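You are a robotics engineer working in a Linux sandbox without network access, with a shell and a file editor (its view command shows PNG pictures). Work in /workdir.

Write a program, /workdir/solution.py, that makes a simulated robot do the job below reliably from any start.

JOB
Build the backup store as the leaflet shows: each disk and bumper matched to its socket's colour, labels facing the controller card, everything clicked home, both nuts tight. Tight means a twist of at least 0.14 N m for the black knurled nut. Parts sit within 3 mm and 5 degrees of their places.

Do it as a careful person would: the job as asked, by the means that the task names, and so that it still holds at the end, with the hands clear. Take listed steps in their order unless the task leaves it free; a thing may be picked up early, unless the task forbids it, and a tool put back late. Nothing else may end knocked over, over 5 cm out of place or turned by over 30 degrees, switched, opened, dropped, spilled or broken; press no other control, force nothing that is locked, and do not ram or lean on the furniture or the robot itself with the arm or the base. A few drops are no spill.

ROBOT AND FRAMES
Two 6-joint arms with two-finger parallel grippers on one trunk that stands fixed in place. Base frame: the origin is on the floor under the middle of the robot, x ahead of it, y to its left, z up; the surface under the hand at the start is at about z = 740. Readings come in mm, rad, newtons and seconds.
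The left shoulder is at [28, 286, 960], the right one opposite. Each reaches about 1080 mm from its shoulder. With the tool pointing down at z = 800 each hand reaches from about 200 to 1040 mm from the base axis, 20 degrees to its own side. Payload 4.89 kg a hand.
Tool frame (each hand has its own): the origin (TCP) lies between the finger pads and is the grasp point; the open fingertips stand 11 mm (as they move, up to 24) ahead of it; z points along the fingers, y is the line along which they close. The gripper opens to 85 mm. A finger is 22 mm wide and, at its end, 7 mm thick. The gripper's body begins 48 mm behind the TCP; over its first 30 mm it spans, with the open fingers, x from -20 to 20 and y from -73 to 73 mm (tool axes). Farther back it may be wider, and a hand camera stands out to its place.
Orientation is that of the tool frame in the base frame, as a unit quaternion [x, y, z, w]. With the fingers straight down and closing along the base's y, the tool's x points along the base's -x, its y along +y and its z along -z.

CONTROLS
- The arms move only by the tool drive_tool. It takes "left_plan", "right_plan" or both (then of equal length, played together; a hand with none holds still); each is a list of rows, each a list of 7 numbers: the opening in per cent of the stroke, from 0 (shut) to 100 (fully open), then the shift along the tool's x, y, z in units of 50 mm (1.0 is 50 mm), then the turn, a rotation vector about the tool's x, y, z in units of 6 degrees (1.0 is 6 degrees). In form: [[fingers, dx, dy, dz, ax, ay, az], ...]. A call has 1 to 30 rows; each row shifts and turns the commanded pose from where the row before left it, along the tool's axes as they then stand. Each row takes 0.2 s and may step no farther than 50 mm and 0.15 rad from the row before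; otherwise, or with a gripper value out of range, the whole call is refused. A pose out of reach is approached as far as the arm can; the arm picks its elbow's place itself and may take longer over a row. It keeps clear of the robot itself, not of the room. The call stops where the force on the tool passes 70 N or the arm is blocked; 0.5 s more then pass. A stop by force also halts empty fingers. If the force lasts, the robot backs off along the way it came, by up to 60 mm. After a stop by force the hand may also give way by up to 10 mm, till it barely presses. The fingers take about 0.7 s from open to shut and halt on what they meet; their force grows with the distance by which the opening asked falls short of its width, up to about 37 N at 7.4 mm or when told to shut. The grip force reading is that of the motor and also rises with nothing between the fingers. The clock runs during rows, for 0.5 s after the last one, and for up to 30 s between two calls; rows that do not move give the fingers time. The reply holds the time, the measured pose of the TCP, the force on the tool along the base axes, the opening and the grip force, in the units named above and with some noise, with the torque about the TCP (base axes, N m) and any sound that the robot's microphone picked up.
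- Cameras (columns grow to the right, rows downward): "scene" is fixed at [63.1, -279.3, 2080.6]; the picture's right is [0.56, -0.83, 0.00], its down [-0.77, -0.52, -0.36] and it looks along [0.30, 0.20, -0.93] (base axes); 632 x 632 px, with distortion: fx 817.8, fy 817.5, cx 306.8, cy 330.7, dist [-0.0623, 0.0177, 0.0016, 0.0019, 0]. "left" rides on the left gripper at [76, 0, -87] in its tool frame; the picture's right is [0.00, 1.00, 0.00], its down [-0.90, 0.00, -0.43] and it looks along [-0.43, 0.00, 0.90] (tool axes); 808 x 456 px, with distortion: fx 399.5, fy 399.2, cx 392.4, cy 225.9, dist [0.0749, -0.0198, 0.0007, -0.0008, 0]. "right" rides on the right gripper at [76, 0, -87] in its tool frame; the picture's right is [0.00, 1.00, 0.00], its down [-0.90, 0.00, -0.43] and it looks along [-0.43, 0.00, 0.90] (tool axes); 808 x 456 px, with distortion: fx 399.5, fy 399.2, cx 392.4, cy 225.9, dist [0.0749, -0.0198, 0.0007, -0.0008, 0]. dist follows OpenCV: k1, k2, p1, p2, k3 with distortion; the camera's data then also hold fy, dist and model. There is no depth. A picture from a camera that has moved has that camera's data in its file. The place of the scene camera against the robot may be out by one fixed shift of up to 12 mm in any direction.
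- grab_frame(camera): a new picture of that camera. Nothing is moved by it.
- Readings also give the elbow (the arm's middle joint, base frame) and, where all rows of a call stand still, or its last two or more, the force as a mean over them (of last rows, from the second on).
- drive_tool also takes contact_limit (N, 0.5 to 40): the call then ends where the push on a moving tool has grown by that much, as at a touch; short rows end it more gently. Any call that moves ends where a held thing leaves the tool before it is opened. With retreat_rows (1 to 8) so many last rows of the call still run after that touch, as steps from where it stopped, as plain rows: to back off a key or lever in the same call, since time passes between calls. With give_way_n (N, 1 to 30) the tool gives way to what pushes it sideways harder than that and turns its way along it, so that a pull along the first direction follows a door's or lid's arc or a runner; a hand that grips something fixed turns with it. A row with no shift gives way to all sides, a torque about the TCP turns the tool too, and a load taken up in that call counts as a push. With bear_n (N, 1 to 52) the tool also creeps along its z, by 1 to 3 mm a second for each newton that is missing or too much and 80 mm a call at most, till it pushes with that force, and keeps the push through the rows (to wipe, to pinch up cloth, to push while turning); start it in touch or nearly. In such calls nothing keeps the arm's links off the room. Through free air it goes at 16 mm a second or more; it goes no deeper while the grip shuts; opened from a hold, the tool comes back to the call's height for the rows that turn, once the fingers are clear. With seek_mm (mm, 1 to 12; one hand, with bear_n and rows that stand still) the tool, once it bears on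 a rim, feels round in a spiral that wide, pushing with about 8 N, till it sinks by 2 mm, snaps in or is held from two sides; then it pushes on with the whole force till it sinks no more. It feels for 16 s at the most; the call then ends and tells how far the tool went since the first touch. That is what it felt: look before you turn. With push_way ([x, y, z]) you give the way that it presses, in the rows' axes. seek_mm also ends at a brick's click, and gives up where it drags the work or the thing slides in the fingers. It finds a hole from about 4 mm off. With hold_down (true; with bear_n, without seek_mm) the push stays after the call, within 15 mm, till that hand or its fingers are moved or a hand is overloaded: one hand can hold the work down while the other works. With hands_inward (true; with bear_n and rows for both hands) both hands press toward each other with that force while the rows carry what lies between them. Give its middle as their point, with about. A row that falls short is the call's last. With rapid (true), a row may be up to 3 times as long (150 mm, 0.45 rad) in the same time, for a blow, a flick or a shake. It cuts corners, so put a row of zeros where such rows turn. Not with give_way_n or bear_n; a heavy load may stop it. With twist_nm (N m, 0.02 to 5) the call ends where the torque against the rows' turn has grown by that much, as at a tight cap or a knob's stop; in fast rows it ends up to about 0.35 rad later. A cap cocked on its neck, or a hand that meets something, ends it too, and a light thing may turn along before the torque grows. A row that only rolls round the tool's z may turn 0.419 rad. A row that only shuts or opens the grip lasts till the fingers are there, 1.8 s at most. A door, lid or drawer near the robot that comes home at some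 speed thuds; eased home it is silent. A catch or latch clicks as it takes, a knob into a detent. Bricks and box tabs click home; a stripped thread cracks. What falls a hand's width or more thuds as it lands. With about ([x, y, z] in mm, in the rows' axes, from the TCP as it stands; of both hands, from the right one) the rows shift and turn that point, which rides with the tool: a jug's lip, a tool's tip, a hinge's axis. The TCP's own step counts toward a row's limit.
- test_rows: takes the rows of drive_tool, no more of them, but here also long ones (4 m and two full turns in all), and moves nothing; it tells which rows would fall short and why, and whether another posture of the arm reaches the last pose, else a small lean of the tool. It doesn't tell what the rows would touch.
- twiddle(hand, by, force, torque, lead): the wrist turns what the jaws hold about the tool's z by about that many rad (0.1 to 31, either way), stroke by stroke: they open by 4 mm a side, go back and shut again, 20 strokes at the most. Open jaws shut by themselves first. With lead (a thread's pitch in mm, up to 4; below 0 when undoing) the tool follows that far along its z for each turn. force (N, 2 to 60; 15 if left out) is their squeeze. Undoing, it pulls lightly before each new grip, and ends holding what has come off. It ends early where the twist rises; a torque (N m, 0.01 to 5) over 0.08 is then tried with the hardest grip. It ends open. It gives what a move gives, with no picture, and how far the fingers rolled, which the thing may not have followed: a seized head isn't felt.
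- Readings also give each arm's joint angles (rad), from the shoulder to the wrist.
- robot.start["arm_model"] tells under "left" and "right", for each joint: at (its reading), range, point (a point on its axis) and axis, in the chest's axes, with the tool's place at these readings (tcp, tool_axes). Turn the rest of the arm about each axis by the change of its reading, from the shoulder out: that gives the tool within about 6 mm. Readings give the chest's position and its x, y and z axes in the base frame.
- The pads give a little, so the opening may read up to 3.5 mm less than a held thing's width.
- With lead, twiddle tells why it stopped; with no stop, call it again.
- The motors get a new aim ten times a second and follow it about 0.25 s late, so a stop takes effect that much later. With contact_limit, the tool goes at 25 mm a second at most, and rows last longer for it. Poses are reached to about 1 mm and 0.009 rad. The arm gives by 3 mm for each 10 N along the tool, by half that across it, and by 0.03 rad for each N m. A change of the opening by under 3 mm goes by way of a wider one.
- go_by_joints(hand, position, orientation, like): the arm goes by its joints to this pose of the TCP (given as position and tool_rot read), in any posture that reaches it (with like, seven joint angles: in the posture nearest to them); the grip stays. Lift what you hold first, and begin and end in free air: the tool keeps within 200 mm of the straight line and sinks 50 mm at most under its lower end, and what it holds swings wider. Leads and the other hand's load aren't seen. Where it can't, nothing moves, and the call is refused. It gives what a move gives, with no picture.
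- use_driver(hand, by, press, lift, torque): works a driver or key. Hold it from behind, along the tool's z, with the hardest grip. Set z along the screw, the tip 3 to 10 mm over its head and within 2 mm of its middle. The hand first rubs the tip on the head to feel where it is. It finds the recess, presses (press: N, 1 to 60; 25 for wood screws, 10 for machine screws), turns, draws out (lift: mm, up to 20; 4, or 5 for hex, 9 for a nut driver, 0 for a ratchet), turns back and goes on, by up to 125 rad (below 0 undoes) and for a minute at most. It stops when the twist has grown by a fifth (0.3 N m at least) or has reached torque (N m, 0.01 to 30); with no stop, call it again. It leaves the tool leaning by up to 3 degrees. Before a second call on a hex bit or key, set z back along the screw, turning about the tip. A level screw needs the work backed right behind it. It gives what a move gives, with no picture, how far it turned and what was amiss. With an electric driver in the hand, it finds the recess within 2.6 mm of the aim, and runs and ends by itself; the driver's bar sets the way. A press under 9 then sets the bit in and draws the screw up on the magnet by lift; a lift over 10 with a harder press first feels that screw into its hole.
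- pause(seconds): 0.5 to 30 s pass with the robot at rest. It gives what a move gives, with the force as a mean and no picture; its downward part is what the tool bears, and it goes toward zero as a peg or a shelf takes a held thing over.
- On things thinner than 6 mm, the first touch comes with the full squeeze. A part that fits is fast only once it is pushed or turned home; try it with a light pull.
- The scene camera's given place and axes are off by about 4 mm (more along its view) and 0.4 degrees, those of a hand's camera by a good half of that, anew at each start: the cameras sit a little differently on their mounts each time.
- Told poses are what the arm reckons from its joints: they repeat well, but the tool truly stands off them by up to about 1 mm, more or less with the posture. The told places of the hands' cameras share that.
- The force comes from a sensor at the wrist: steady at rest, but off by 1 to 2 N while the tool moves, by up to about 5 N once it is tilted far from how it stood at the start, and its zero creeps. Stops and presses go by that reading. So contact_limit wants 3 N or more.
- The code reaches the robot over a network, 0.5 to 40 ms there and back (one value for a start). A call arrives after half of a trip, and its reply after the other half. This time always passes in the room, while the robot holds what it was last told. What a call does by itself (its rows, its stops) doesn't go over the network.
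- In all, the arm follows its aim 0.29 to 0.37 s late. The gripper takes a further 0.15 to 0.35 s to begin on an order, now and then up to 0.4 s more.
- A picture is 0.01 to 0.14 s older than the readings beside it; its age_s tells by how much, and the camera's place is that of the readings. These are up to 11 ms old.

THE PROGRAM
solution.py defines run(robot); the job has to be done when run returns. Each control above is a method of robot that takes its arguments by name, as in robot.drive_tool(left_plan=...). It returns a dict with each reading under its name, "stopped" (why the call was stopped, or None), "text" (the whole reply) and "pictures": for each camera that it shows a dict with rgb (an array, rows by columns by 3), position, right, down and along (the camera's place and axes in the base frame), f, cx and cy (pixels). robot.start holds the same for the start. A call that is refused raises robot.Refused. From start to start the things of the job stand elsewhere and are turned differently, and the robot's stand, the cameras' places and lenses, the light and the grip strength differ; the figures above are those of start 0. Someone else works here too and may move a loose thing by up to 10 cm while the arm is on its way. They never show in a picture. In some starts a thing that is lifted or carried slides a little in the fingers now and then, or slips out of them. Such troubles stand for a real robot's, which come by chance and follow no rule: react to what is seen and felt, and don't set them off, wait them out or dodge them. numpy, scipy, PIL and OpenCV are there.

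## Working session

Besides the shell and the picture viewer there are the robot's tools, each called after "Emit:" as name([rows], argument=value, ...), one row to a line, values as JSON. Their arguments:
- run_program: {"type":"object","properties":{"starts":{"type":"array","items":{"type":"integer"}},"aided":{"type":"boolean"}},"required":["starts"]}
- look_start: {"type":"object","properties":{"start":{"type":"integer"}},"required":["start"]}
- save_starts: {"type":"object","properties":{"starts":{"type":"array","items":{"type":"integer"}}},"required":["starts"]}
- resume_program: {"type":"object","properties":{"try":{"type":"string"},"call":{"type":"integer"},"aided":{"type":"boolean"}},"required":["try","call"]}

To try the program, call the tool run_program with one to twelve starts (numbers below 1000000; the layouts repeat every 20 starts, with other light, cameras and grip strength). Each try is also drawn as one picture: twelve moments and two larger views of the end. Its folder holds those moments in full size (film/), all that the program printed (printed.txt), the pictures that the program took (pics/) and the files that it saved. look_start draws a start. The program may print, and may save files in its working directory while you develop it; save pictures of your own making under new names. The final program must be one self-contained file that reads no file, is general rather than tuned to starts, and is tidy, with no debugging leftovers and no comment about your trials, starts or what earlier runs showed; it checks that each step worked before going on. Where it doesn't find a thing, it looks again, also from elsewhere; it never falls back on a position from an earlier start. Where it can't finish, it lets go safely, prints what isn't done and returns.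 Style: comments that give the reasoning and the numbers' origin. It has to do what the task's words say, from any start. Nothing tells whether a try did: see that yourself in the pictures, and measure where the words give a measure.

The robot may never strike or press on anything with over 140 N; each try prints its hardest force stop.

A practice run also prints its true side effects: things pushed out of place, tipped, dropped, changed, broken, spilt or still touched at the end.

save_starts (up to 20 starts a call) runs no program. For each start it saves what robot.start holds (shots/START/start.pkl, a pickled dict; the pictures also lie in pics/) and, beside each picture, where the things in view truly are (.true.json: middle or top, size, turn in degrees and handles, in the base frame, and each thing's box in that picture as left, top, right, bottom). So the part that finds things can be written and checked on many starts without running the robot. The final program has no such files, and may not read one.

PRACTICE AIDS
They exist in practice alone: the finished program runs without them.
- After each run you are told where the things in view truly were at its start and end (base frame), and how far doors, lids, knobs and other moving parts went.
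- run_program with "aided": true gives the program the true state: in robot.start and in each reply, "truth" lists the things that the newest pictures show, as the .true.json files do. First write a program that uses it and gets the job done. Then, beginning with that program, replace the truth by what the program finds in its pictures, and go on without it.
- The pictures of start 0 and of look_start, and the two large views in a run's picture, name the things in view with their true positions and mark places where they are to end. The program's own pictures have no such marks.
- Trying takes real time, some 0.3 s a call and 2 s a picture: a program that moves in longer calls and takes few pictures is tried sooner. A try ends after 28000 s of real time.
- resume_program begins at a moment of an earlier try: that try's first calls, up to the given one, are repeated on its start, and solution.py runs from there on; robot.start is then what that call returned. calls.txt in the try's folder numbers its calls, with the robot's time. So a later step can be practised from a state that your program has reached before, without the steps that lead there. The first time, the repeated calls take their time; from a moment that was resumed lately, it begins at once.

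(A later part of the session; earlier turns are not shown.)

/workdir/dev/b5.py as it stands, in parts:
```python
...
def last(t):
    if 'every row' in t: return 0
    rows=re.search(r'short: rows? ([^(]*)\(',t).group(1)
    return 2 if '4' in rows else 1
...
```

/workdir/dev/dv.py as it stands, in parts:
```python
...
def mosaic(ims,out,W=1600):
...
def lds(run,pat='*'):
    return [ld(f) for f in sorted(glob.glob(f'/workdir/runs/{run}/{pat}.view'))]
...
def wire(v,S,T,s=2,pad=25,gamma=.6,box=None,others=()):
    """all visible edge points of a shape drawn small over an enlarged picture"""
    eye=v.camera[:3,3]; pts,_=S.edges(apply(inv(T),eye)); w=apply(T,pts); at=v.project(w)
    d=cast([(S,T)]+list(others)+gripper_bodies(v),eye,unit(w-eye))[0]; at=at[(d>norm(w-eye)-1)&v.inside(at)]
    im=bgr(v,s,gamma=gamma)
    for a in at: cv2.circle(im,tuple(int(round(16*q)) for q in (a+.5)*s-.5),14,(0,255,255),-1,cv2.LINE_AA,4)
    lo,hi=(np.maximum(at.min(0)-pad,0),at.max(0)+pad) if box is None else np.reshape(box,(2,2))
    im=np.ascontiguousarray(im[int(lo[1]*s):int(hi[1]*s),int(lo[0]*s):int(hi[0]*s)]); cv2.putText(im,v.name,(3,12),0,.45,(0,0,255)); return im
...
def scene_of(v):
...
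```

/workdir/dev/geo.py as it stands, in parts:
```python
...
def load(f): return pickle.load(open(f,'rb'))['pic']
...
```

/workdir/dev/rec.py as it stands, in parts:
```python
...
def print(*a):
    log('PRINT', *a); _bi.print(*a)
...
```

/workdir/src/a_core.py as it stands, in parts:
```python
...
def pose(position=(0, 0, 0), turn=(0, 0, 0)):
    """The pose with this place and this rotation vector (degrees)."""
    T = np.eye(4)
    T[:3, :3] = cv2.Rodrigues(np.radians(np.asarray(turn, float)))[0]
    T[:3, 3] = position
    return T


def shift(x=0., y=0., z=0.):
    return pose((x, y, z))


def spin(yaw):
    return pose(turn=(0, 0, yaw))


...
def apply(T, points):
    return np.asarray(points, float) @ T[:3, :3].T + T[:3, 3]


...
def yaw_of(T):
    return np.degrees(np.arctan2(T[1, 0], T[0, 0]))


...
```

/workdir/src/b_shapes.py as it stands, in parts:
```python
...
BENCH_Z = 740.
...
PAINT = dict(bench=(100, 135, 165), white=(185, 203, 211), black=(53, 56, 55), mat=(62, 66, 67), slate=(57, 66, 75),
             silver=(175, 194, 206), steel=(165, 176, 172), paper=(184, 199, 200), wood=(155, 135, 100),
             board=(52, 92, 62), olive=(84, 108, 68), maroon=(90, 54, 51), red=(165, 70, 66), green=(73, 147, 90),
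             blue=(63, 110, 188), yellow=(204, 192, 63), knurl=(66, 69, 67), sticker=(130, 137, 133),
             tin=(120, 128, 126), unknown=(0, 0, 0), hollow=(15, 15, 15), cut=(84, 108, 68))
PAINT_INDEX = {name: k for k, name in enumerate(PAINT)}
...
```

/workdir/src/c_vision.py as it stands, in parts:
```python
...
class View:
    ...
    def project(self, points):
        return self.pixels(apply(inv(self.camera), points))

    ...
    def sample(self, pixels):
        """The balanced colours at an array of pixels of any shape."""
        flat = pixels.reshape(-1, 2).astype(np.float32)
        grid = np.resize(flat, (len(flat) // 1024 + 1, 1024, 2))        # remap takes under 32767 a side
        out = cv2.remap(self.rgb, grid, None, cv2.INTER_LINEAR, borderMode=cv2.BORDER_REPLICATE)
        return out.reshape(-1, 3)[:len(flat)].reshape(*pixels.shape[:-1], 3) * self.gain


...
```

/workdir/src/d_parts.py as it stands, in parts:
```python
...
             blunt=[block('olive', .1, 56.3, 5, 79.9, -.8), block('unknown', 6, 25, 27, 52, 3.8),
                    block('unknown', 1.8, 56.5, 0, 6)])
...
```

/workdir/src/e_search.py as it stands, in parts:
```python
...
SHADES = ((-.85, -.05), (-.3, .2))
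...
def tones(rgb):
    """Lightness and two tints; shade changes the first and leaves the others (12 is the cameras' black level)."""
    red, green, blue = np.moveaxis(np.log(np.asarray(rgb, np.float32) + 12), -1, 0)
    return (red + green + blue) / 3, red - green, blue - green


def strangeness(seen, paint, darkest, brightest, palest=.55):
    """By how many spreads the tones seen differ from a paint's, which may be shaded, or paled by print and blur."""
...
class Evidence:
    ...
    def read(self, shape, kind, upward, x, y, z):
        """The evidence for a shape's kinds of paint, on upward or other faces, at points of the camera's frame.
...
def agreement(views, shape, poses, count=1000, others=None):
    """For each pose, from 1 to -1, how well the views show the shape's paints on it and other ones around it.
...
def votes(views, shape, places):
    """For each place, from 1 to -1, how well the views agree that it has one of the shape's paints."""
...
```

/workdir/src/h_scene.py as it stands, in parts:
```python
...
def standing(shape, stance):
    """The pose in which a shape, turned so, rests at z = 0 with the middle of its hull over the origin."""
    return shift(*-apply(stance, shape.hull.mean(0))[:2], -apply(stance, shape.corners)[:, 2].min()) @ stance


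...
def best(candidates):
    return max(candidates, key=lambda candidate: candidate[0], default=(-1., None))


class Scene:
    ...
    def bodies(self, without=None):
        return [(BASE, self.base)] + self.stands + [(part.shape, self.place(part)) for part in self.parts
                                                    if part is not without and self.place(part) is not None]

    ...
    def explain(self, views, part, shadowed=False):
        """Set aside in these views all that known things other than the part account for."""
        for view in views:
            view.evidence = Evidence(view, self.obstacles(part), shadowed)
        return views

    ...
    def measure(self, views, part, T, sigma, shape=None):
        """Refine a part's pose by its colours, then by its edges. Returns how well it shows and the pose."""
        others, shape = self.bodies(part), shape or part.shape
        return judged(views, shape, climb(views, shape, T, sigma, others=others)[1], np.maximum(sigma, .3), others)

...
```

View /workdir/v/a.png

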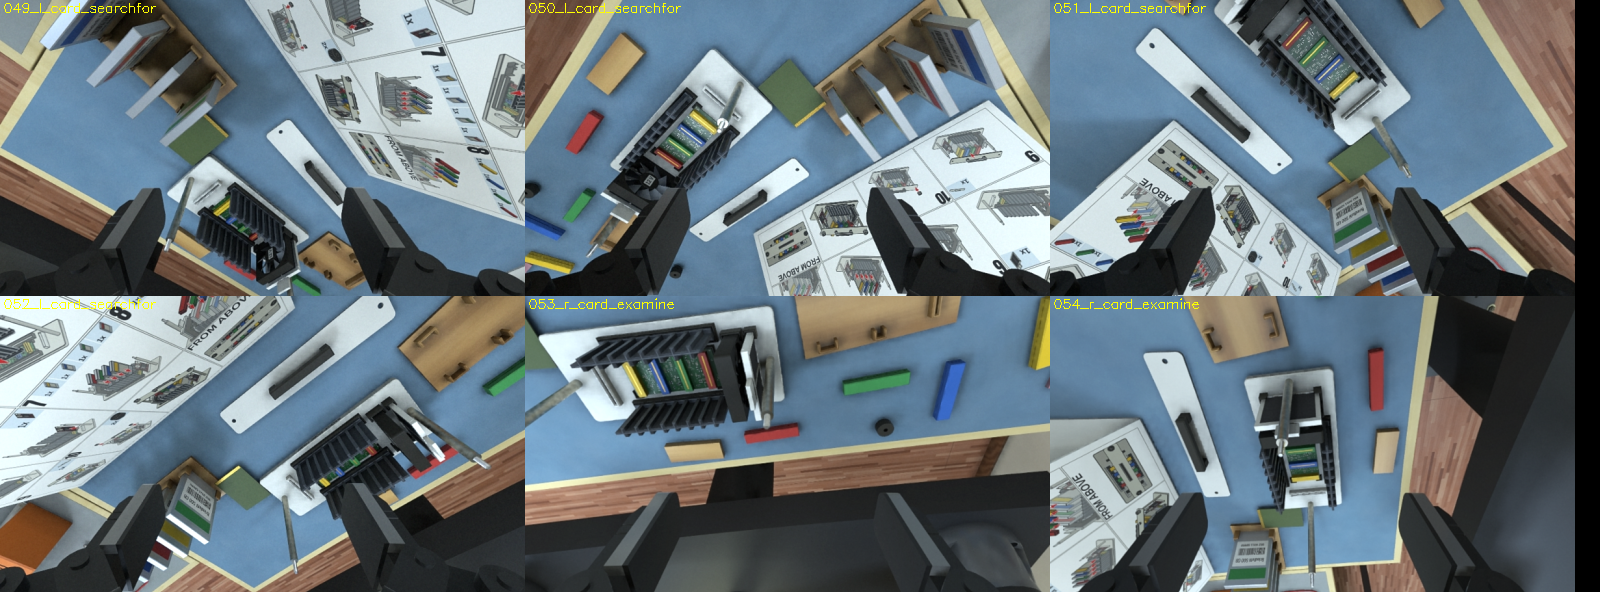

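```bash
cd /workdir; grep -n -B1 -A9 '^CARD' src/d_parts.py | cut -c1-170; cat > /tmp/q.py <<'E'
exec(open('/workdir/dev/dv.py').read())
r='022_start53'
vs=lds(r,'*card_searchfor')[:4]; sc=scene_of(vs[0]); p=sc.parts[5]; sc.explain(vs,p)
print(p.last[:3,3])
best_=[]
for yaw in range(0,360,10):
    T=shift(479,113,BENCH_Z)@spin(yaw)@standing(CARD,pose(turn=(0,90,0)))
    best_.append((agreement(vs,CARD,T[None],300)[0],T))
a,T=best(best_); print(a,yaw_of(T)); s,T=sc.measure(vs,p,T,(4,4,1,3,3,3)); print(s,T, agreement(vs,CARD,T[None],1000,sc.bodies(p)),agreement(vs,CARD,T[None],40),agreement(vs,CARD,T[None],150))
pickle.dump(T,open('/tmp/T.pk','wb'))
for v in vs:
    c=v.sample(v.project(apply(T,[(-.8,0,40),(-.8,10,30),(-.8,-10,60),(-.8,0,2.5)]))); print(c.round().tolist(), strangeness(tones(c),PAINT_INDEX['olive'],*SHADES[1]), strangeness(tones(c),PAINT_INDEX['yellow'],*SHADES[1])[-1])
print([list(PAINT)[k] for k in CARD.kinds], votes(vs,CARD,apply(T,CARD.hull.mean(0))[None]))
mosaic([wire(v,CARD,T,4,others=sc.bodies(p)) for v in vs],'v/a.png')
E
OMP_NUM_THREADS=1 python /tmp/q.py
```

```text
59-
60:CARD = Shape([block('cut', 1.6, 56.4, 0, 80), block('maroon', .1, 56.4, 5, 80, .8)]
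61-             + [block('tin', 6.1, 14.1, 63, 80, 3.85, y) for y in (-14.1, 14.1)],
62-             blunt=[block('olive', .1, 56.3, 5, 79.9, -.8), block('unknown', 6, 25, 27, 52, 3.8),
63-                    block('unknown', 1.8, 56.5, 0, 6)])
64-
65-
66-def disk_shape(colour):
67-    return Shape([block('silver', 9.55, 70.3, 0, 99.5), block(colour, 9.65, 62, 72, 89.2),
68-                  block('board', .1, 60.3, 1, 41, -4.8)], blunt=[block('paper', .1, 59, 20, 67, 4.8)])
69-
[527.5   39.4  797.64]
-0.011045658404760192 -120.00000000000001
0.591062685475601 [[  0.09   0.82  -0.57 497.27]
 [ -0.08  -0.56  -0.82 143.34]
 [ -0.99   0.11   0.01 748.11]
 [  0.     0.     0.     1.  ]] [0.22] [-0.28] [-0.07]
[[81.0, 101.0, 71.0], [76.0, 96.0, 70.0], [82.0, 103.0, 73.0], [156.0, 173.0, 186.0]] [0.01 0.27 0.15 5.68] 5.818133
[[91.0, 112.0, 83.0], [92.0, 114.0, 85.0], [87.0, 109.0, 80.0], [147.0, 135.0, 107.0]] [0.17 0.15 0.23 3.63] 3.1010814
[[85.0, 106.0, 79.0], [83.0, 104.0, 76.0], [86.0, 106.0, 82.0], [157.0, 142.0, 106.0]] [0.24 0.28 0.23 4.07] 2.6725206
[[94.0, 114.0, 93.0], [91.0, 112.0, 90.0], [92.0, 113.0, 90.0], [165.0, 163.0, 150.0]] [0.33 0.45 0.37 4.31] 4.3332605
['olive', 'maroon', 'tin'] [0.89]
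```

View /workdir/v/a.png

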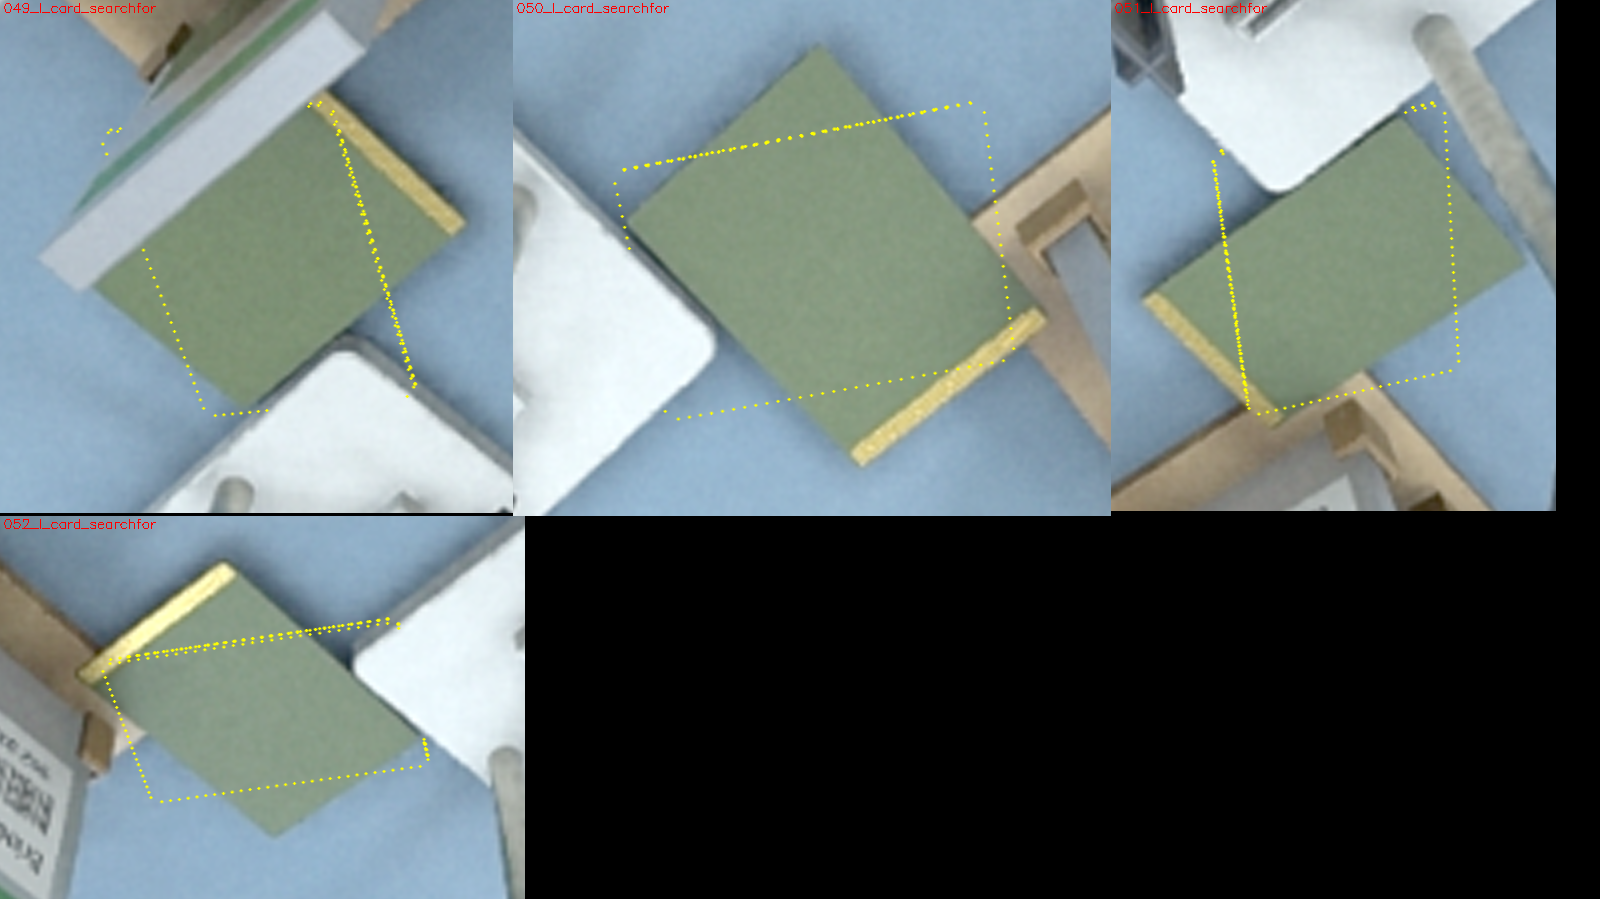

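```bash
cd /workdir; sed -n 40,135p src/b_shapes.py; cat dev/s2.py; python - <<'E'
import json,glob
for f in sorted(glob.glob('/workdir/shots/1[0-9]/pics/000_scene.true.json'))[:6]:
    d=json.load(open(f)); d=d if isinstance(d,list) else d.get('things',d)
    print([(t['name'][:8],t.get('tilt')) for t in d if any(k in t['name'] for k in ('card','disk','filter','fan'))])
E
```

```text
        self.rods = np.array([r[1:] for r in rods], float).reshape(-1, 5)
        self.paints = np.array([PAINT_INDEX[p[0]] for p in every + list(rods)])
        around = [[(x - r, y - r, z0), (x + r, y + r, z1)] for x, y, r, z0, z1 in self.rods]
        self.blocks = np.r_[self.boxes, np.reshape(around, (-1, 2, 3))]
        self.centres, self.sizes = self.blocks.mean(1), np.ptp(self.blocks, axis=1)
        self.hull = self.blocks[0] if hull is None else np.reshape(block('', *hull)[1:], (3, 2)).T
        self.bounds = np.array([end(np.r_[self.hull, self.blocks.reshape(-1, 3)], 0) for end in (np.min, np.max)])
        self.middle, self.length, self.spacing = self.bounds.mean(0), np.ptp(self.bounds, axis=0).max(), spacing
        self.corners = np.array(list(itertools.product(*self.bounds.T)))
        points, tangents = [np.zeros((0, 3))], [np.zeros((0, 3))]
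        for box, axis in itertools.product(self.boxes[:len(boxes)], range(3)):
            spans = [self.stations(*box[:, k]) if k == axis else box[:, k] for k in range(3)]
            points.append(np.reshape(list(itertools.product(*spans)), (-1, 3)))
            tangents.append(np.tile(np.eye(3)[axis], (len(points[-1]), 1)))
        for x, y, r, z0, z1 in self.rods:
            angle = np.linspace(0, 2 * np.pi, max(12, int(4 * np.pi * r / spacing)), endpoint=False)
            for z in (z0, z1):
                points.append(np.c_[x + r * np.cos(angle), y + r * np.sin(angle), np.full(len(angle), z)])
                tangents.append(np.c_[-np.sin(angle), np.cos(angle), 0 * angle])
        self.points, self.tangents = np.concatenate(points), np.concatenate(tangents)

    def stations(self, low, high):
        """Places along an edge, away from its corners."""
        if high - low < 2.5:
            return np.zeros(0)
        count = int(np.clip(round((high - low) / self.spacing), 2, 30))
        return low + (high - low) * (np.arange(count) + 1) / (count + 1)

    def distance(self, points):
        """How far points of the shape's frame lie outside it (below 0: inside); rods count as their boxes."""
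        beyond = np.abs(np.ascontiguousarray(points.T) - self.centres[:, :, None]) - self.sizes[:, :, None] / 2
        return np.min(np.linalg.norm(np.maximum(beyond, 0), axis=1) + np.minimum(beyond.max(1), 0), 0)

    def skin(self):
        """Points strewn evenly and in no order over the surface, with their normals and paints."""
        random = np.random.default_rng(0)
        area = (self.sizes.prod(1)[:, None] / self.sizes).ravel()
        part, axis = np.divmod(random.choice(len(area), 8000, p=area / area.sum()), 3)
        normals = np.eye(3)[axis] * random.choice([-1, 1], (len(part), 1))
        within = np.where(normals == 0, random.uniform(-1, 1, normals.shape), normals)
        rod, flank = part >= len(self.boxes), (part >= len(self.boxes)) & (axis < 2)
        within[flank, :2] = normals[flank, :2] = unit(within[flank, :2])
        points = self.centres[part] + within * self.sizes[part] / 2
        bare = np.where(rod, norm(within[:, :2]) < 1.001, self.distance(points + .02 * normals) > 0)
        return points[bare], normals[bare], self.paints[part[bare]]

    def kinds(self):
        """The paints that show on it."""
        return sorted(paint for paint in set(self.skin[2].tolist()) if paint < UNKNOWN)

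    def edges(self, eye):
        """Points on the edges and their directions; a rod's flanks depend on where it is seen from."""
        points, tangents = [self.points], [self.tangents]
        for x, y, r, z0, z1 in self.rods:
            toward = np.arctan2(eye[1] - y, eye[0] - x)
            half = np.arccos(min(1., r / max(np.hypot(eye[0] - x, eye[1] - y), 1e-6)))
            z = self.stations(z0, z1)
            for angle in (toward - half, toward + half):
                points.append(np.c_[0 * z + x + r * np.cos(angle), 0 * z + y + r * np.sin(angle), z])
                tangents.append(np.tile([0., 0., 1.], (len(z), 1)))
        return np.concatenate(points), np.concatenate(tangents)

    def hit(self, origin, rays):
        """Distance, paint and normal where rays, in the shape's frame, meet it."""
        row = np.arange(len(rays))
        t, by_axis = enter_boxes(self.blocks, origin, rays)
        flank = np.zeros(t.shape, bool)
        for k, (x, y, r, z0, z1) in enumerate(self.rods, len(self.boxes)):
            o, d = origin[:2] - (x, y), rays[:, :2]
            a, b = np.maximum(norm(d) ** 2, 1e-12), d @ o
            root = np.sqrt(np.maximum(b * b - a * (o @ o - r * r), 0))
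            enter, leave = (-b - root) / a, (-b + root) / a
            flank[k] = enter > t[k] - 1e-6
            meet = np.maximum(enter, np.minimum(t[k], 1e6))
            z = origin[2] + meet * rays[:, 2]
            t[k] = np.where((root > 0) & (meet < leave) & (z > z0 - 1e-3) & (z < z1 + 1e-3), meet, np.inf)
        first = t.argmin(0)
        t, flank = t[first, row], flank[first, row]
        normal = -np.eye(3)[by_axis[first, :, row].argmax(1)] * np.sign(rays)
        normal[flank, :2] = unit(origin[:2] + np.minimum(t[flank, None], 1e6) * rays[flank, :2]
                                 - self.centres[first[flank], :2])
        return t, self.paints[first], normal * np.where(flank[:, None], (1, 1, 0), 1)


def mirrored(boxes, x=False, y=False):
    """The boxes with their mirror images in x and in y."""
    signs = itertools.product((1, -1) if x else (1,), (1, -1) if y else (1,))
    return [(p, a * x0, a * x1, b * y0, b * y1, z0, z1) for a, b in signs for p, x0, x1, y0, y1, z0, z1 in boxes]


def block(paint, length, width, z0, z1, x=0., y=0.):
    return paint, x - length / 2, x + length / 2, y - width / 2, y + width / 2, z0, z1


"""s2.py [runs]: replay every near search (4 views) offline"""
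exec(open('/workdir/dev/dv.py').read())
import time
pat=os.environ.get('PAT','*')
for run in sys.argv[1:]:
    fs=sorted(glob.glob(f'runs/{run}/*.view')); done=set()
    for k,f in enumerate(fs):
        b=os.path.basename(f)
        if not (b.endswith('searchfor.view') and not fs[k-1].endswith('searchfor.view') and glob.fnmatch.fnmatch(b,pat)): continue
        vs=[ld(q) for q in fs[k:k+4]]; name=b.split('_')[2].replace('-',' '); sc=scene_of(vs[0]); p=[q for q in sc.parts if q.name==name and not q.seated][0]
        tr=[t for v in vs for t in v.extra['truth'] if name.split()[0] in t['name'] and name.split()[-1] in t['name'] and 'rack' not in t['name'] and 'block' not in t['name']]
        if p.last is None or not tr: continue
        t=min(tr,key=lambda t:norm(t['centre']-p.last[:3,3])); key=(name,tuple(t['centre']))
        if key in done and not os.environ.get('ALL'): continue
        done.add(key); t0=time.time(); o=[]
        for T in sc.sightings(p,vs,np.r_[p.last[:2,3],BENCH_Z],250,[])[:3]:
            m=apply(T,p.shape.middle); o.append('%.2f e%.0f t%.0f'%(judged(vs,p.shape,T,(1,)*6,sc.bodies(p))[0],norm(t['centre']-m),tilt_of(T)))
        print(run[:3],run[9:],b[:3],name,'z%.0f t%d'%(t['centre'][2],t['tilt']),'|',' | '.join(o),flush=True)
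[('case fan', 0), ('white du', 0), ('red cont', 1), ('red band', 0), ('green ba', 0), ('blue ban', 0), ('yellow b', 0)]
[('case fan', 0), ('white du', 0), ('red cont', 1), ('red band', 0), ('green ba', 0), ('blue ban', 0), ('yellow b', 0)]
[('case fan', 0), ('white du', 0), ('red cont', 1), ('red band', 0), ('green ba', 0), ('blue ban', 0), ('yellow b', 0)]
[('case fan', 0), ('white du', 0), ('red cont', 1), ('red band', 0), ('green ba', 0), ('blue ban', 0), ('yellow b', 0)]
[('case fan', 0), ('white du', 0), ('red cont', 1), ('red band', 0), ('green ba', 0), ('blue ban', 0), ('yellow b', 0)]
[('case fan', 0), ('white du', 0), ('red cont', 1), ('red band', 0), ('green ba', 0), ('blue ban', 0), ('yellow b', 0)]
```

```bash
cd /workdir; wc -l src/*; cat src/e_search.py
```

```text
    75 src/a_core.py
   160 src/b_shapes.py
   238 src/c_vision.py
    98 src/d_parts.py
   282 src/e_search.py
   200 src/f_hand.py
   182 src/g_holds.py
   307 src/h_scene.py
   288 src/i_arms.py
   371 src/j_job.py
  2201 total


# ------------------------------------------------------------------ finding shapes by their colours

# How much darker and lighter than its paint a face may show (in logarithms): upright ones, then upward ones.
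SHADES = ((-.85, -.05), (-.3, .2))
SHADOWED = ((-1.1, -.05), (-.9, .2))            # the same deep in a rack, or right under the hand


def tones(rgb):
    """Lightness and two tints; shade changes the first and leaves the others (12 is the cameras' black level)."""
    red, green, blue = np.moveaxis(np.log(np.asarray(rgb, np.float32) + 12), -1, 0)
    return (red + green + blue) / 3, red - green, blue - green


def strangeness(seen, paint, darkest, brightest, palest=.55):
    """By how many spreads the tones seen differ from a paint's, which may be shaded, or paled by print and blur."""
    light, red, blue = tones(PAINT_RGB[paint])
    grey = tones(PAINT['white'])
    tint = np.array([red - grey[1], blue - grey[2]])
    red, blue = seen[1] - grey[1], seen[2] - grey[2]
    strength = np.clip((red * tint[0] + blue * tint[1]) / (tint @ tint + 1e-6), palest, 1.1)
    spread = .025 + .07 * norm(tint) + 1.2 * np.exp(-seen[0])           # dark pixels are grainier
    off = np.maximum(np.maximum(seen[0] - light - brightest - GLOSS[paint], light + darkest - seen[0]), 0) / .08
    return np.sqrt(off ** 2 + ((red - strength * tint[0]) ** 2 + (blue - strength * tint[1]) ** 2) / spread ** 2)


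class Evidence:
    """A view without its lens distortion, telling for each pixel and paint: 1 it is that paint, -1 it is not.

    A colour that the bench or one of the known bodies accounts for tells nothing, nor does what those hide."""

    def __init__(self, view, bodies=(), shadowed=False):
        source = lens_map(*[tuple(values.tolist()) for values in (view.focal, view.centre, view.dist, view.size)])
        self.tones = tones(cv2.remap(cv2.blur(view.rgb * view.gain, (3, 3)), source, None, cv2.INTER_LINEAR))
        seen = cv2.inRange(source, (0, 0), tuple((view.size - 1).tolist())) // 255
        for shape, T in gripper_bodies(view):
            for box in shape.blocks:
                corners = apply(inv(view.camera) @ T, list(itertools.product(*box.T)))
                flat = view.centre + view.focal * corners[:, :2] / corners[:, 2:]
                cv2.fillConvexPoly(seen, cv2.convexHull(flat.astype(np.int32)), 0)
        seen[[0, -1]] = seen[:, [0, -1]] = 0
        self.seen, self.focal, self.centre = seen.astype(np.int8), view.focal.tolist(), (view.centre + .5).tolist()
        self.layers = self.kinds = None
        self.unlike_bench = self.unexplained = strangeness(self.tones, PAINT_INDEX['bench'], -.7, .2, .9)
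        self.depth, self.shades = None, (SHADOWED if shadowed else SHADES)
        if bodies:
            self.explain(view, bodies, source[1::3, 1::3])

    def explain(self, view, bodies, pixels):
        """Draw the bodies through a coarse grid of pixels; each counts a step wider, and hides a step less."""
        def spread(values, how):
            coarse = how(values.reshape(pixels.shape[:2]).astype(np.float32), np.ones((3, 3)))
            return cv2.resize(coarse, self.seen.shape[::-1], interpolation=cv2.INTER_NEAREST)

        rays = view.rays(pixels)
        depth, paints, _, body = cast(bodies, view.camera[:3, 3], rays)
        self.depth = spread(np.where(body < 0, 1e4, depth * (rays @ view.camera[:3, 2]) + 4), cv2.dilate)
        for paint in np.unique(paints[body >= 0]):
            strange = strangeness(self.tones, paint, -.85, .2) if paint < UNKNOWN else 1.5
            self.unexplained = np.where(spread(paints == paint, cv2.dilate), np.minimum(self.unexplained, strange),
                                        self.unexplained)

    def layer(self, paint, shade):
        """The evidence for one paint, in per cent. From 3.2 spreads on a colour is taken to be another."""
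        strange = strangeness(self.tones, paint, *shade)
        value = np.minimum(np.minimum(3.2, self.unlike_bench) - strange, np.maximum(self.unexplained - strange, 0))
        return (np.clip(value, -1, 1) * 100).astype(np.int8)

    def locate(self, x, y, z):
        """The number of the pixel that shows each point of the camera's frame, and whether it is in sight."""
        height, width = self.seen.shape
        z = np.maximum(z, 1)
        at = (np.clip(y / z * self.focal[1] + self.centre[1], 0, height - 1).astype(np.int32) * width
              + np.clip(x / z * self.focal[0] + self.centre[0], 0, width - 1).astype(np.int32))
        return at, self.seen.take(at) * (self.depth is None or z < self.depth.take(at))

    def read(self, shape, kind, upward, x, y, z):
        """The evidence for a shape's kinds of paint, on upward or other faces, at points of the camera's frame.

        Also whether each point is in sight."""
        if self.kinds != shape.kinds:
            self.kinds = shape.kinds
            self.layers = np.array([self.layer(paint, shade) for paint in shape.kinds for shade in self.shades])
        at, seen = self.locate(x, y, z)
        return self.layers.take(at + (2 * kind + upward) * self.seen.size) * seen * np.float32(.01), seen


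@functools.cache
def swatch(shape, count):
    """About count points at which to test a shape: on its skin, and in a halo 4 mm outside the edges of its hull.

    Returns the points, two normals for each, their kinds of paint and their groups: one for each kind, and the last
    for the halo. A point of the halo lies outside the outline when its first face is in sight and its second is not."""
    points, normals, paints = shape.skin
    kinds = shape.kinds
    areas = np.bincount(paints, minlength=UNKNOWN)[kinds]
    shares = .6 * count * areas ** .3 / np.sum(areas ** .3)         # small patches tell like shapes apart
    rows = [(*points[k], *normals[k], 0, 0, 0, kind, kind) for kind, paint in enumerate(kinds)
            for k in np.flatnonzero(paints == paint)[:int(shares[kind]) + 1]]
    half = np.ptp(shape.hull, axis=0) / 2 + 4
    faces = np.r_[np.eye(3), -np.eye(3)]
    for first, second in itertools.product(faces, faces):
        along = np.cross(first, second)
        many = int(.05 * count * abs(along @ half) / half.sum() + .7 * along.any())
        for s in (2 * np.arange(many) + 1) / max(many, 1) - 1:
            point = shape.hull.mean(0) + (first + second + along * s) * half
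            nearest = np.argmin(norm(points - point) + 1e3 * (normals @ first < .5))
            if paints[nearest] in kinds:
                rows.append((*point, *first, *second, kinds.index(paints[nearest]), len(kinds)))
    rows = np.array(rows, np.float32)
    groups = np.eye(len(kinds) + 1, dtype=np.float32)[rows[:, 10].astype(int)]
    return rows[:, :3], rows[:, 3:6], rows[:, 6:9], rows[:, 9].astype(np.int32), groups


def agreement(views, shape, poses, count=1000, others=None):
    """For each pose, from 1 to -1, how well the views show the shape's paints on it and other ones around it.

    With others, what those bodies and the shape itself hide at the first pose is left out."""
    points, first, second, kind, groups = swatch(shape, count)
    halo, middles = groups[:, -1] > 0, poses[:, :3] @ np.r_[shape.middle, 1]
    total, mass = np.zeros((2, len(poses), groups.shape[1]))
    for view in views:
        x, y, z = apply(inv(view.camera), middles).T
        wide, high = view.size / view.focal / 2
        sighted = (np.abs(x) < z * wide + shape.length / 2) & (np.abs(y) < z * high + shape.length / 2)
        bare = True
        if others is not None and sighted.any():
            way = apply(poses[0], points) - view.camera[:3, 3]
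            bare = halo | (cast([(shape, poses[0])] + others, view.camera[:3, 3], unit(way))[0] > norm(way) - 2)
        for some in np.array_split(np.flatnonzero(sighted), sighted.sum() * count // 50000 + 1):
            T = (inv(view.camera)[:3] @ poses[some]).astype(np.float32)
            eye = -np.einsum('nij,ni->nj', T[:, :, :3], T[:, :, 3])
            facing, flank = [(eye @ n.T - np.sum(points * n, 1)) / norm(eye)[:, None] for n in (first, second)]
            weight = np.where(halo, (facing > 0) & (flank < 0), np.maximum(facing, 0)) * bare
            x, y, z = (T.reshape(-1, 4) @ np.c_[points, np.ones_like(points[:, 0])].T).reshape(
                -1, 3, len(points)).transpose(1, 0, 2)
            value, seen = view.evidence.read(shape, kind, poses[some, 2, :3] @ first.T > .6, x, y, z)
            total[some] += (weight * value) @ groups
            mass[some] += (weight * seen) @ groups
    total[:, -1] *= -1
    # The worst group counts most; one that is barely in sight tells nothing either way.
    return -np.log(np.mean(np.exp(-1.5 * total / (mass + .06 * groups.sum(0) + 1e-6)), 1)) / 1.5


@functools.cache
def telltales(shape):
    """The spots of a shape that have another paint when it is turned end for end: points, normals and both paints."""
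    points, normals, paints = shape.skin
    marked = np.c_[points, 5 * normals]
    distance, twin = KDTree(marked).query(marked * (-1, -1, 1, -1, -1, 1), 4)
    # Where the four nearest spots agree, it is clear of the paint's border.
    other = np.where(np.ptp(paints[twin], axis=1) == 0, paints[twin[:, 0]], UNKNOWN)
    unlike = norm(PAINT_RGB[paints] - PAINT_RGB[other]) > 30
    telling = np.flatnonzero((distance[:, 0] < 2) & unlike & (np.maximum(paints, other) < UNKNOWN))[:400]
    return points[telling], normals[telling], paints[telling], other[telling]


def right_end(views, shape, T, others):
    """From 1 to -1, how surely the views show the shape at T and not turned end for end; 0 if they cannot tell."""
    points, normals, *paints = telltales(shape)
    points, normals, total, mass = apply(T, points), normals @ T[:3, :3].T, 0., len(points) / 50
    for view in views:
        way, at = points - view.camera[:3, 3], view.project(points)
        depth = cast([(shape, T)] + others + gripper_bodies(view), view.camera[:3, 3], unit(way))[0]
        weight = np.maximum(-np.sum(unit(way) * normals, 1), 0) * view.inside(at) * (depth > norm(way) - 1)
        seen, shade = tones(view.sample(at)), np.array(SHADOWED)[1 * (normals[:, 2] > .6)].T
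        own, other = [np.choose(np.searchsorted(shape.kinds, paint),
                                [strangeness(seen, kind, *shade) for kind in shape.kinds]) for paint in paints]
        total, mass = total + weight @ ((other - own) / (other + own + 1)), mass + weight.sum()
    return total / mass


def fan_upright(views, T):
    """The fan's pose with the right edge on top, if a close view shows its sticker: the frame is alike on all four.

    The sticker is 10 x 19 mm and its "12 V" runs downward: the 2 lies just over its middle, a blank just under it."""
    y, z = np.meshgrid(np.arange(-14, 14.1, .5), np.arange(14, -14.1, -.5))
    hub, sticker = np.stack([0 * y + 7.7, y, z + FAN.middle[2]], -1), np.pad(np.ones((39, 21), np.float32), ((3,), (12,)))
    readings = [(.1, T)]                        # the blank shows some 30 per cent brighter
    for view, turn in itertools.product(views, range(0, 360, 90)):
        S = T @ nudged(np.eye(4), np.r_[0, 0, 0, turn, 0, 0], FAN.middle)
        patch = view.sample(view.project(apply(S, hub))).mean(-1)
        _, likeness, _, (column, row) = cv2.minMaxLoc(cv2.matchTemplate(patch, sticker, cv2.TM_CCOEFF_NORMED))
        line = patch[row:, column + 17:column + 28].mean(1) + 1
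        if likeness > .8 and unit(apply(inv(S), view.camera[:3, 3]) - FAN.middle)[0] > .35:
            readings.append((line[23:28].mean() / line[17:22].mean() - 1, S))
    return max(readings, key=lambda reading: reading[0])[1]


def pocket_depth(views, shape, T):
    """How plainly the views show a bumper's pocket where T has it: a band darker than the rims on both its sides.

    A pocket shows darker by 0.5 or more, a plain face by 0.25 at most; a face out of sight gets a mark between."""
    x, y = np.meshgrid(np.arange(-8.5, 8.6, .5), np.arange(-28, 28.1, 2), indexing='ij')
    depths = []
    for view in views:
        seen = np.median(tones(view.sample(view.project(apply(T, np.stack([x, y, 0 * x], -1))))), -1)
        own = ndimage.minimum_filter(seen[0] * (strangeness(seen, shape.kinds[0], -2, .3, .85) < 2.5), 2)
        rims = np.minimum(np.maximum.accumulate(own), np.maximum.accumulate(own[::-1])[::-1])
        if rims.any() and unit(apply(inv(T), view.camera[:3, 3]))[2] < -.3:
            depths.append(np.max((rims - ndimage.grey_closing(seen[0], 5))[8:-8]))
    return max(depths, default=.38)


def jostled(shape, T, steps, frame):
    """Many poses: T shifted by steps[:, :3] and turned by steps[:, 3:] about its middle, in the axes of frame."""
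    turns = Rotation.from_rotvec(steps[:, 3:] @ frame[:3, :3].T, degrees=True).as_matrix()
    poses = np.tile(T, (len(steps), 1, 1))
    poses[:, :3, :3] = turns @ T[:3, :3]
    poses[:, :3, 3] = apply(T, shape.middle) + steps[:, :3] @ frame[:3, :3].T - poses[:, :3, :3] @ shape.middle
    return poses


def climb(views, shape, T, sigma, frame=np.eye(4), others=None):
    """The best agreement near a pose, and its pose: rounds of random tries, the first as far off as sigma."""
    random = np.random.default_rng(0)
    for scale in np.geomspace(1, .12, 7 if min(sigma) < 1 else 14):
        steps = random.normal(size=(48, 6)) * np.asarray(sigma) * scale
        steps[0] = 0
        poses = jostled(shape, T, steps, frame)
        scores = agreement(views, shape, poses, 300, others)
        T = poses[scores.argmax()]
    return agreement(views, shape, T[None], 1000, others)[0], T


def votes(views, shape, places):
    """For each place, from 1 to -1, how well the views agree that it has one of the shape's paints."""
    kind, upward = np.divmod(np.arange(2 * len(shape.kinds), dtype=np.int32)[:, None], 2)
    kind = kind * (np.take(shape.kinds, kind) != PAINT_INDEX['tin'])            # any grey would pass for tin
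    total, mass = np.zeros(len(places)), np.full(len(places), .5)
    for view in views:
        value, seen = view.evidence.read(shape, kind, upward, *apply(inv(view.camera), places).T.astype(np.float32))
        total, mass = total + value.max(0), mass + seen
    return total / mass


def search(views, shape, tries, sigma, most, others=()):
    """The likeliest poses of a shape that the other bodies leave room for, with their agreement, best first.

    tries lists pairs of rotations and places for the middle of its hull; each is tried with each."""
    def sift(poses, count, kept):
        return poses[np.argsort(-agreement(views, shape, poses, count))[:kept]]

    poses, found = [], []
    for turns, middles in tries:
        some = np.tile(np.eye(4, dtype=np.float32), (len(middles), len(turns), 1, 1))
        some[..., :3, :3] = turns
        some[..., :3, 3] = middles[:, None] - turns @ shape.hull.mean(0)
        poses.append(sift(some.reshape(-1, 4, 4), 40, 15000))
    poses = sift(np.concatenate(poses), 150, 4000).astype(float)
    while len(poses) and len(found) < most:
        if overlap(shape, poses[0], others) < .15:
            found.append(climb(views, shape, poses[0], sigma))
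        # Poses within 18 mm and 30 degrees lead to the same top; so do all at its place if it is round.
        apart = norm(poses[:, :3] @ np.r_[shape.middle, 1] - apply(poses[0], shape.middle))
        alike = np.einsum('nij,ij->n', poses[:, :3, :3], poses[0, :3, :3]) > 2.73
        if not len(shape.boxes):
            alike = np.abs(poses[:, :3, 2] @ poses[0, :3, 2]) > .87
        # One look-alike must not use up all the tries.
        worn = sum(norm(apply(T, shape.middle) - apply(poses[0], shape.middle)) < 30 for _, T in found) > 3
        poses = poses[((apart > 18) | ~alike) & (apart >= 30 * worn)]
    return sorted(found, key=lambda f: -f[0])


def bare_bench(views):
    """The places (x, y), 8 mm apart, that lie in large patches of the bench's colour."""
    grid = np.stack(np.meshgrid(np.arange(0, 1300, 8.), np.arange(-900, 900, 8.), [BENCH_Z]), -1)[:, :, 0]
    tally = np.zeros(grid.shape[:2])
    for view in views:
        evidence = view.evidence
        at, seen = evidence.locate(*np.moveaxis(apply(inv(view.camera), grid), -1, 0))
        tally += np.where(evidence.unlike_bench.take(at) < 2, 1, -.5) * seen
    patches = cv2.morphologyEx((tally > 0).astype(np.uint8), cv2.MORPH_OPEN, np.ones((3, 3)))
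    _, labels, stats, _ = cv2.connectedComponentsWithStats(patches)
    return grid[(stats[:, cv2.CC_STAT_AREA] > 100)[labels] & (patches > 0)][:, :2]


def inside_by(outline, places):
    """How far each place lies inside a convex outline (below 0: outside)."""
    inward = unit(np.roll(outline, -1, 0) - outline)[:, ::-1] * [-1, 1]
    return np.min(places @ inward.T - np.sum(outline * inward, 1), 1)
```

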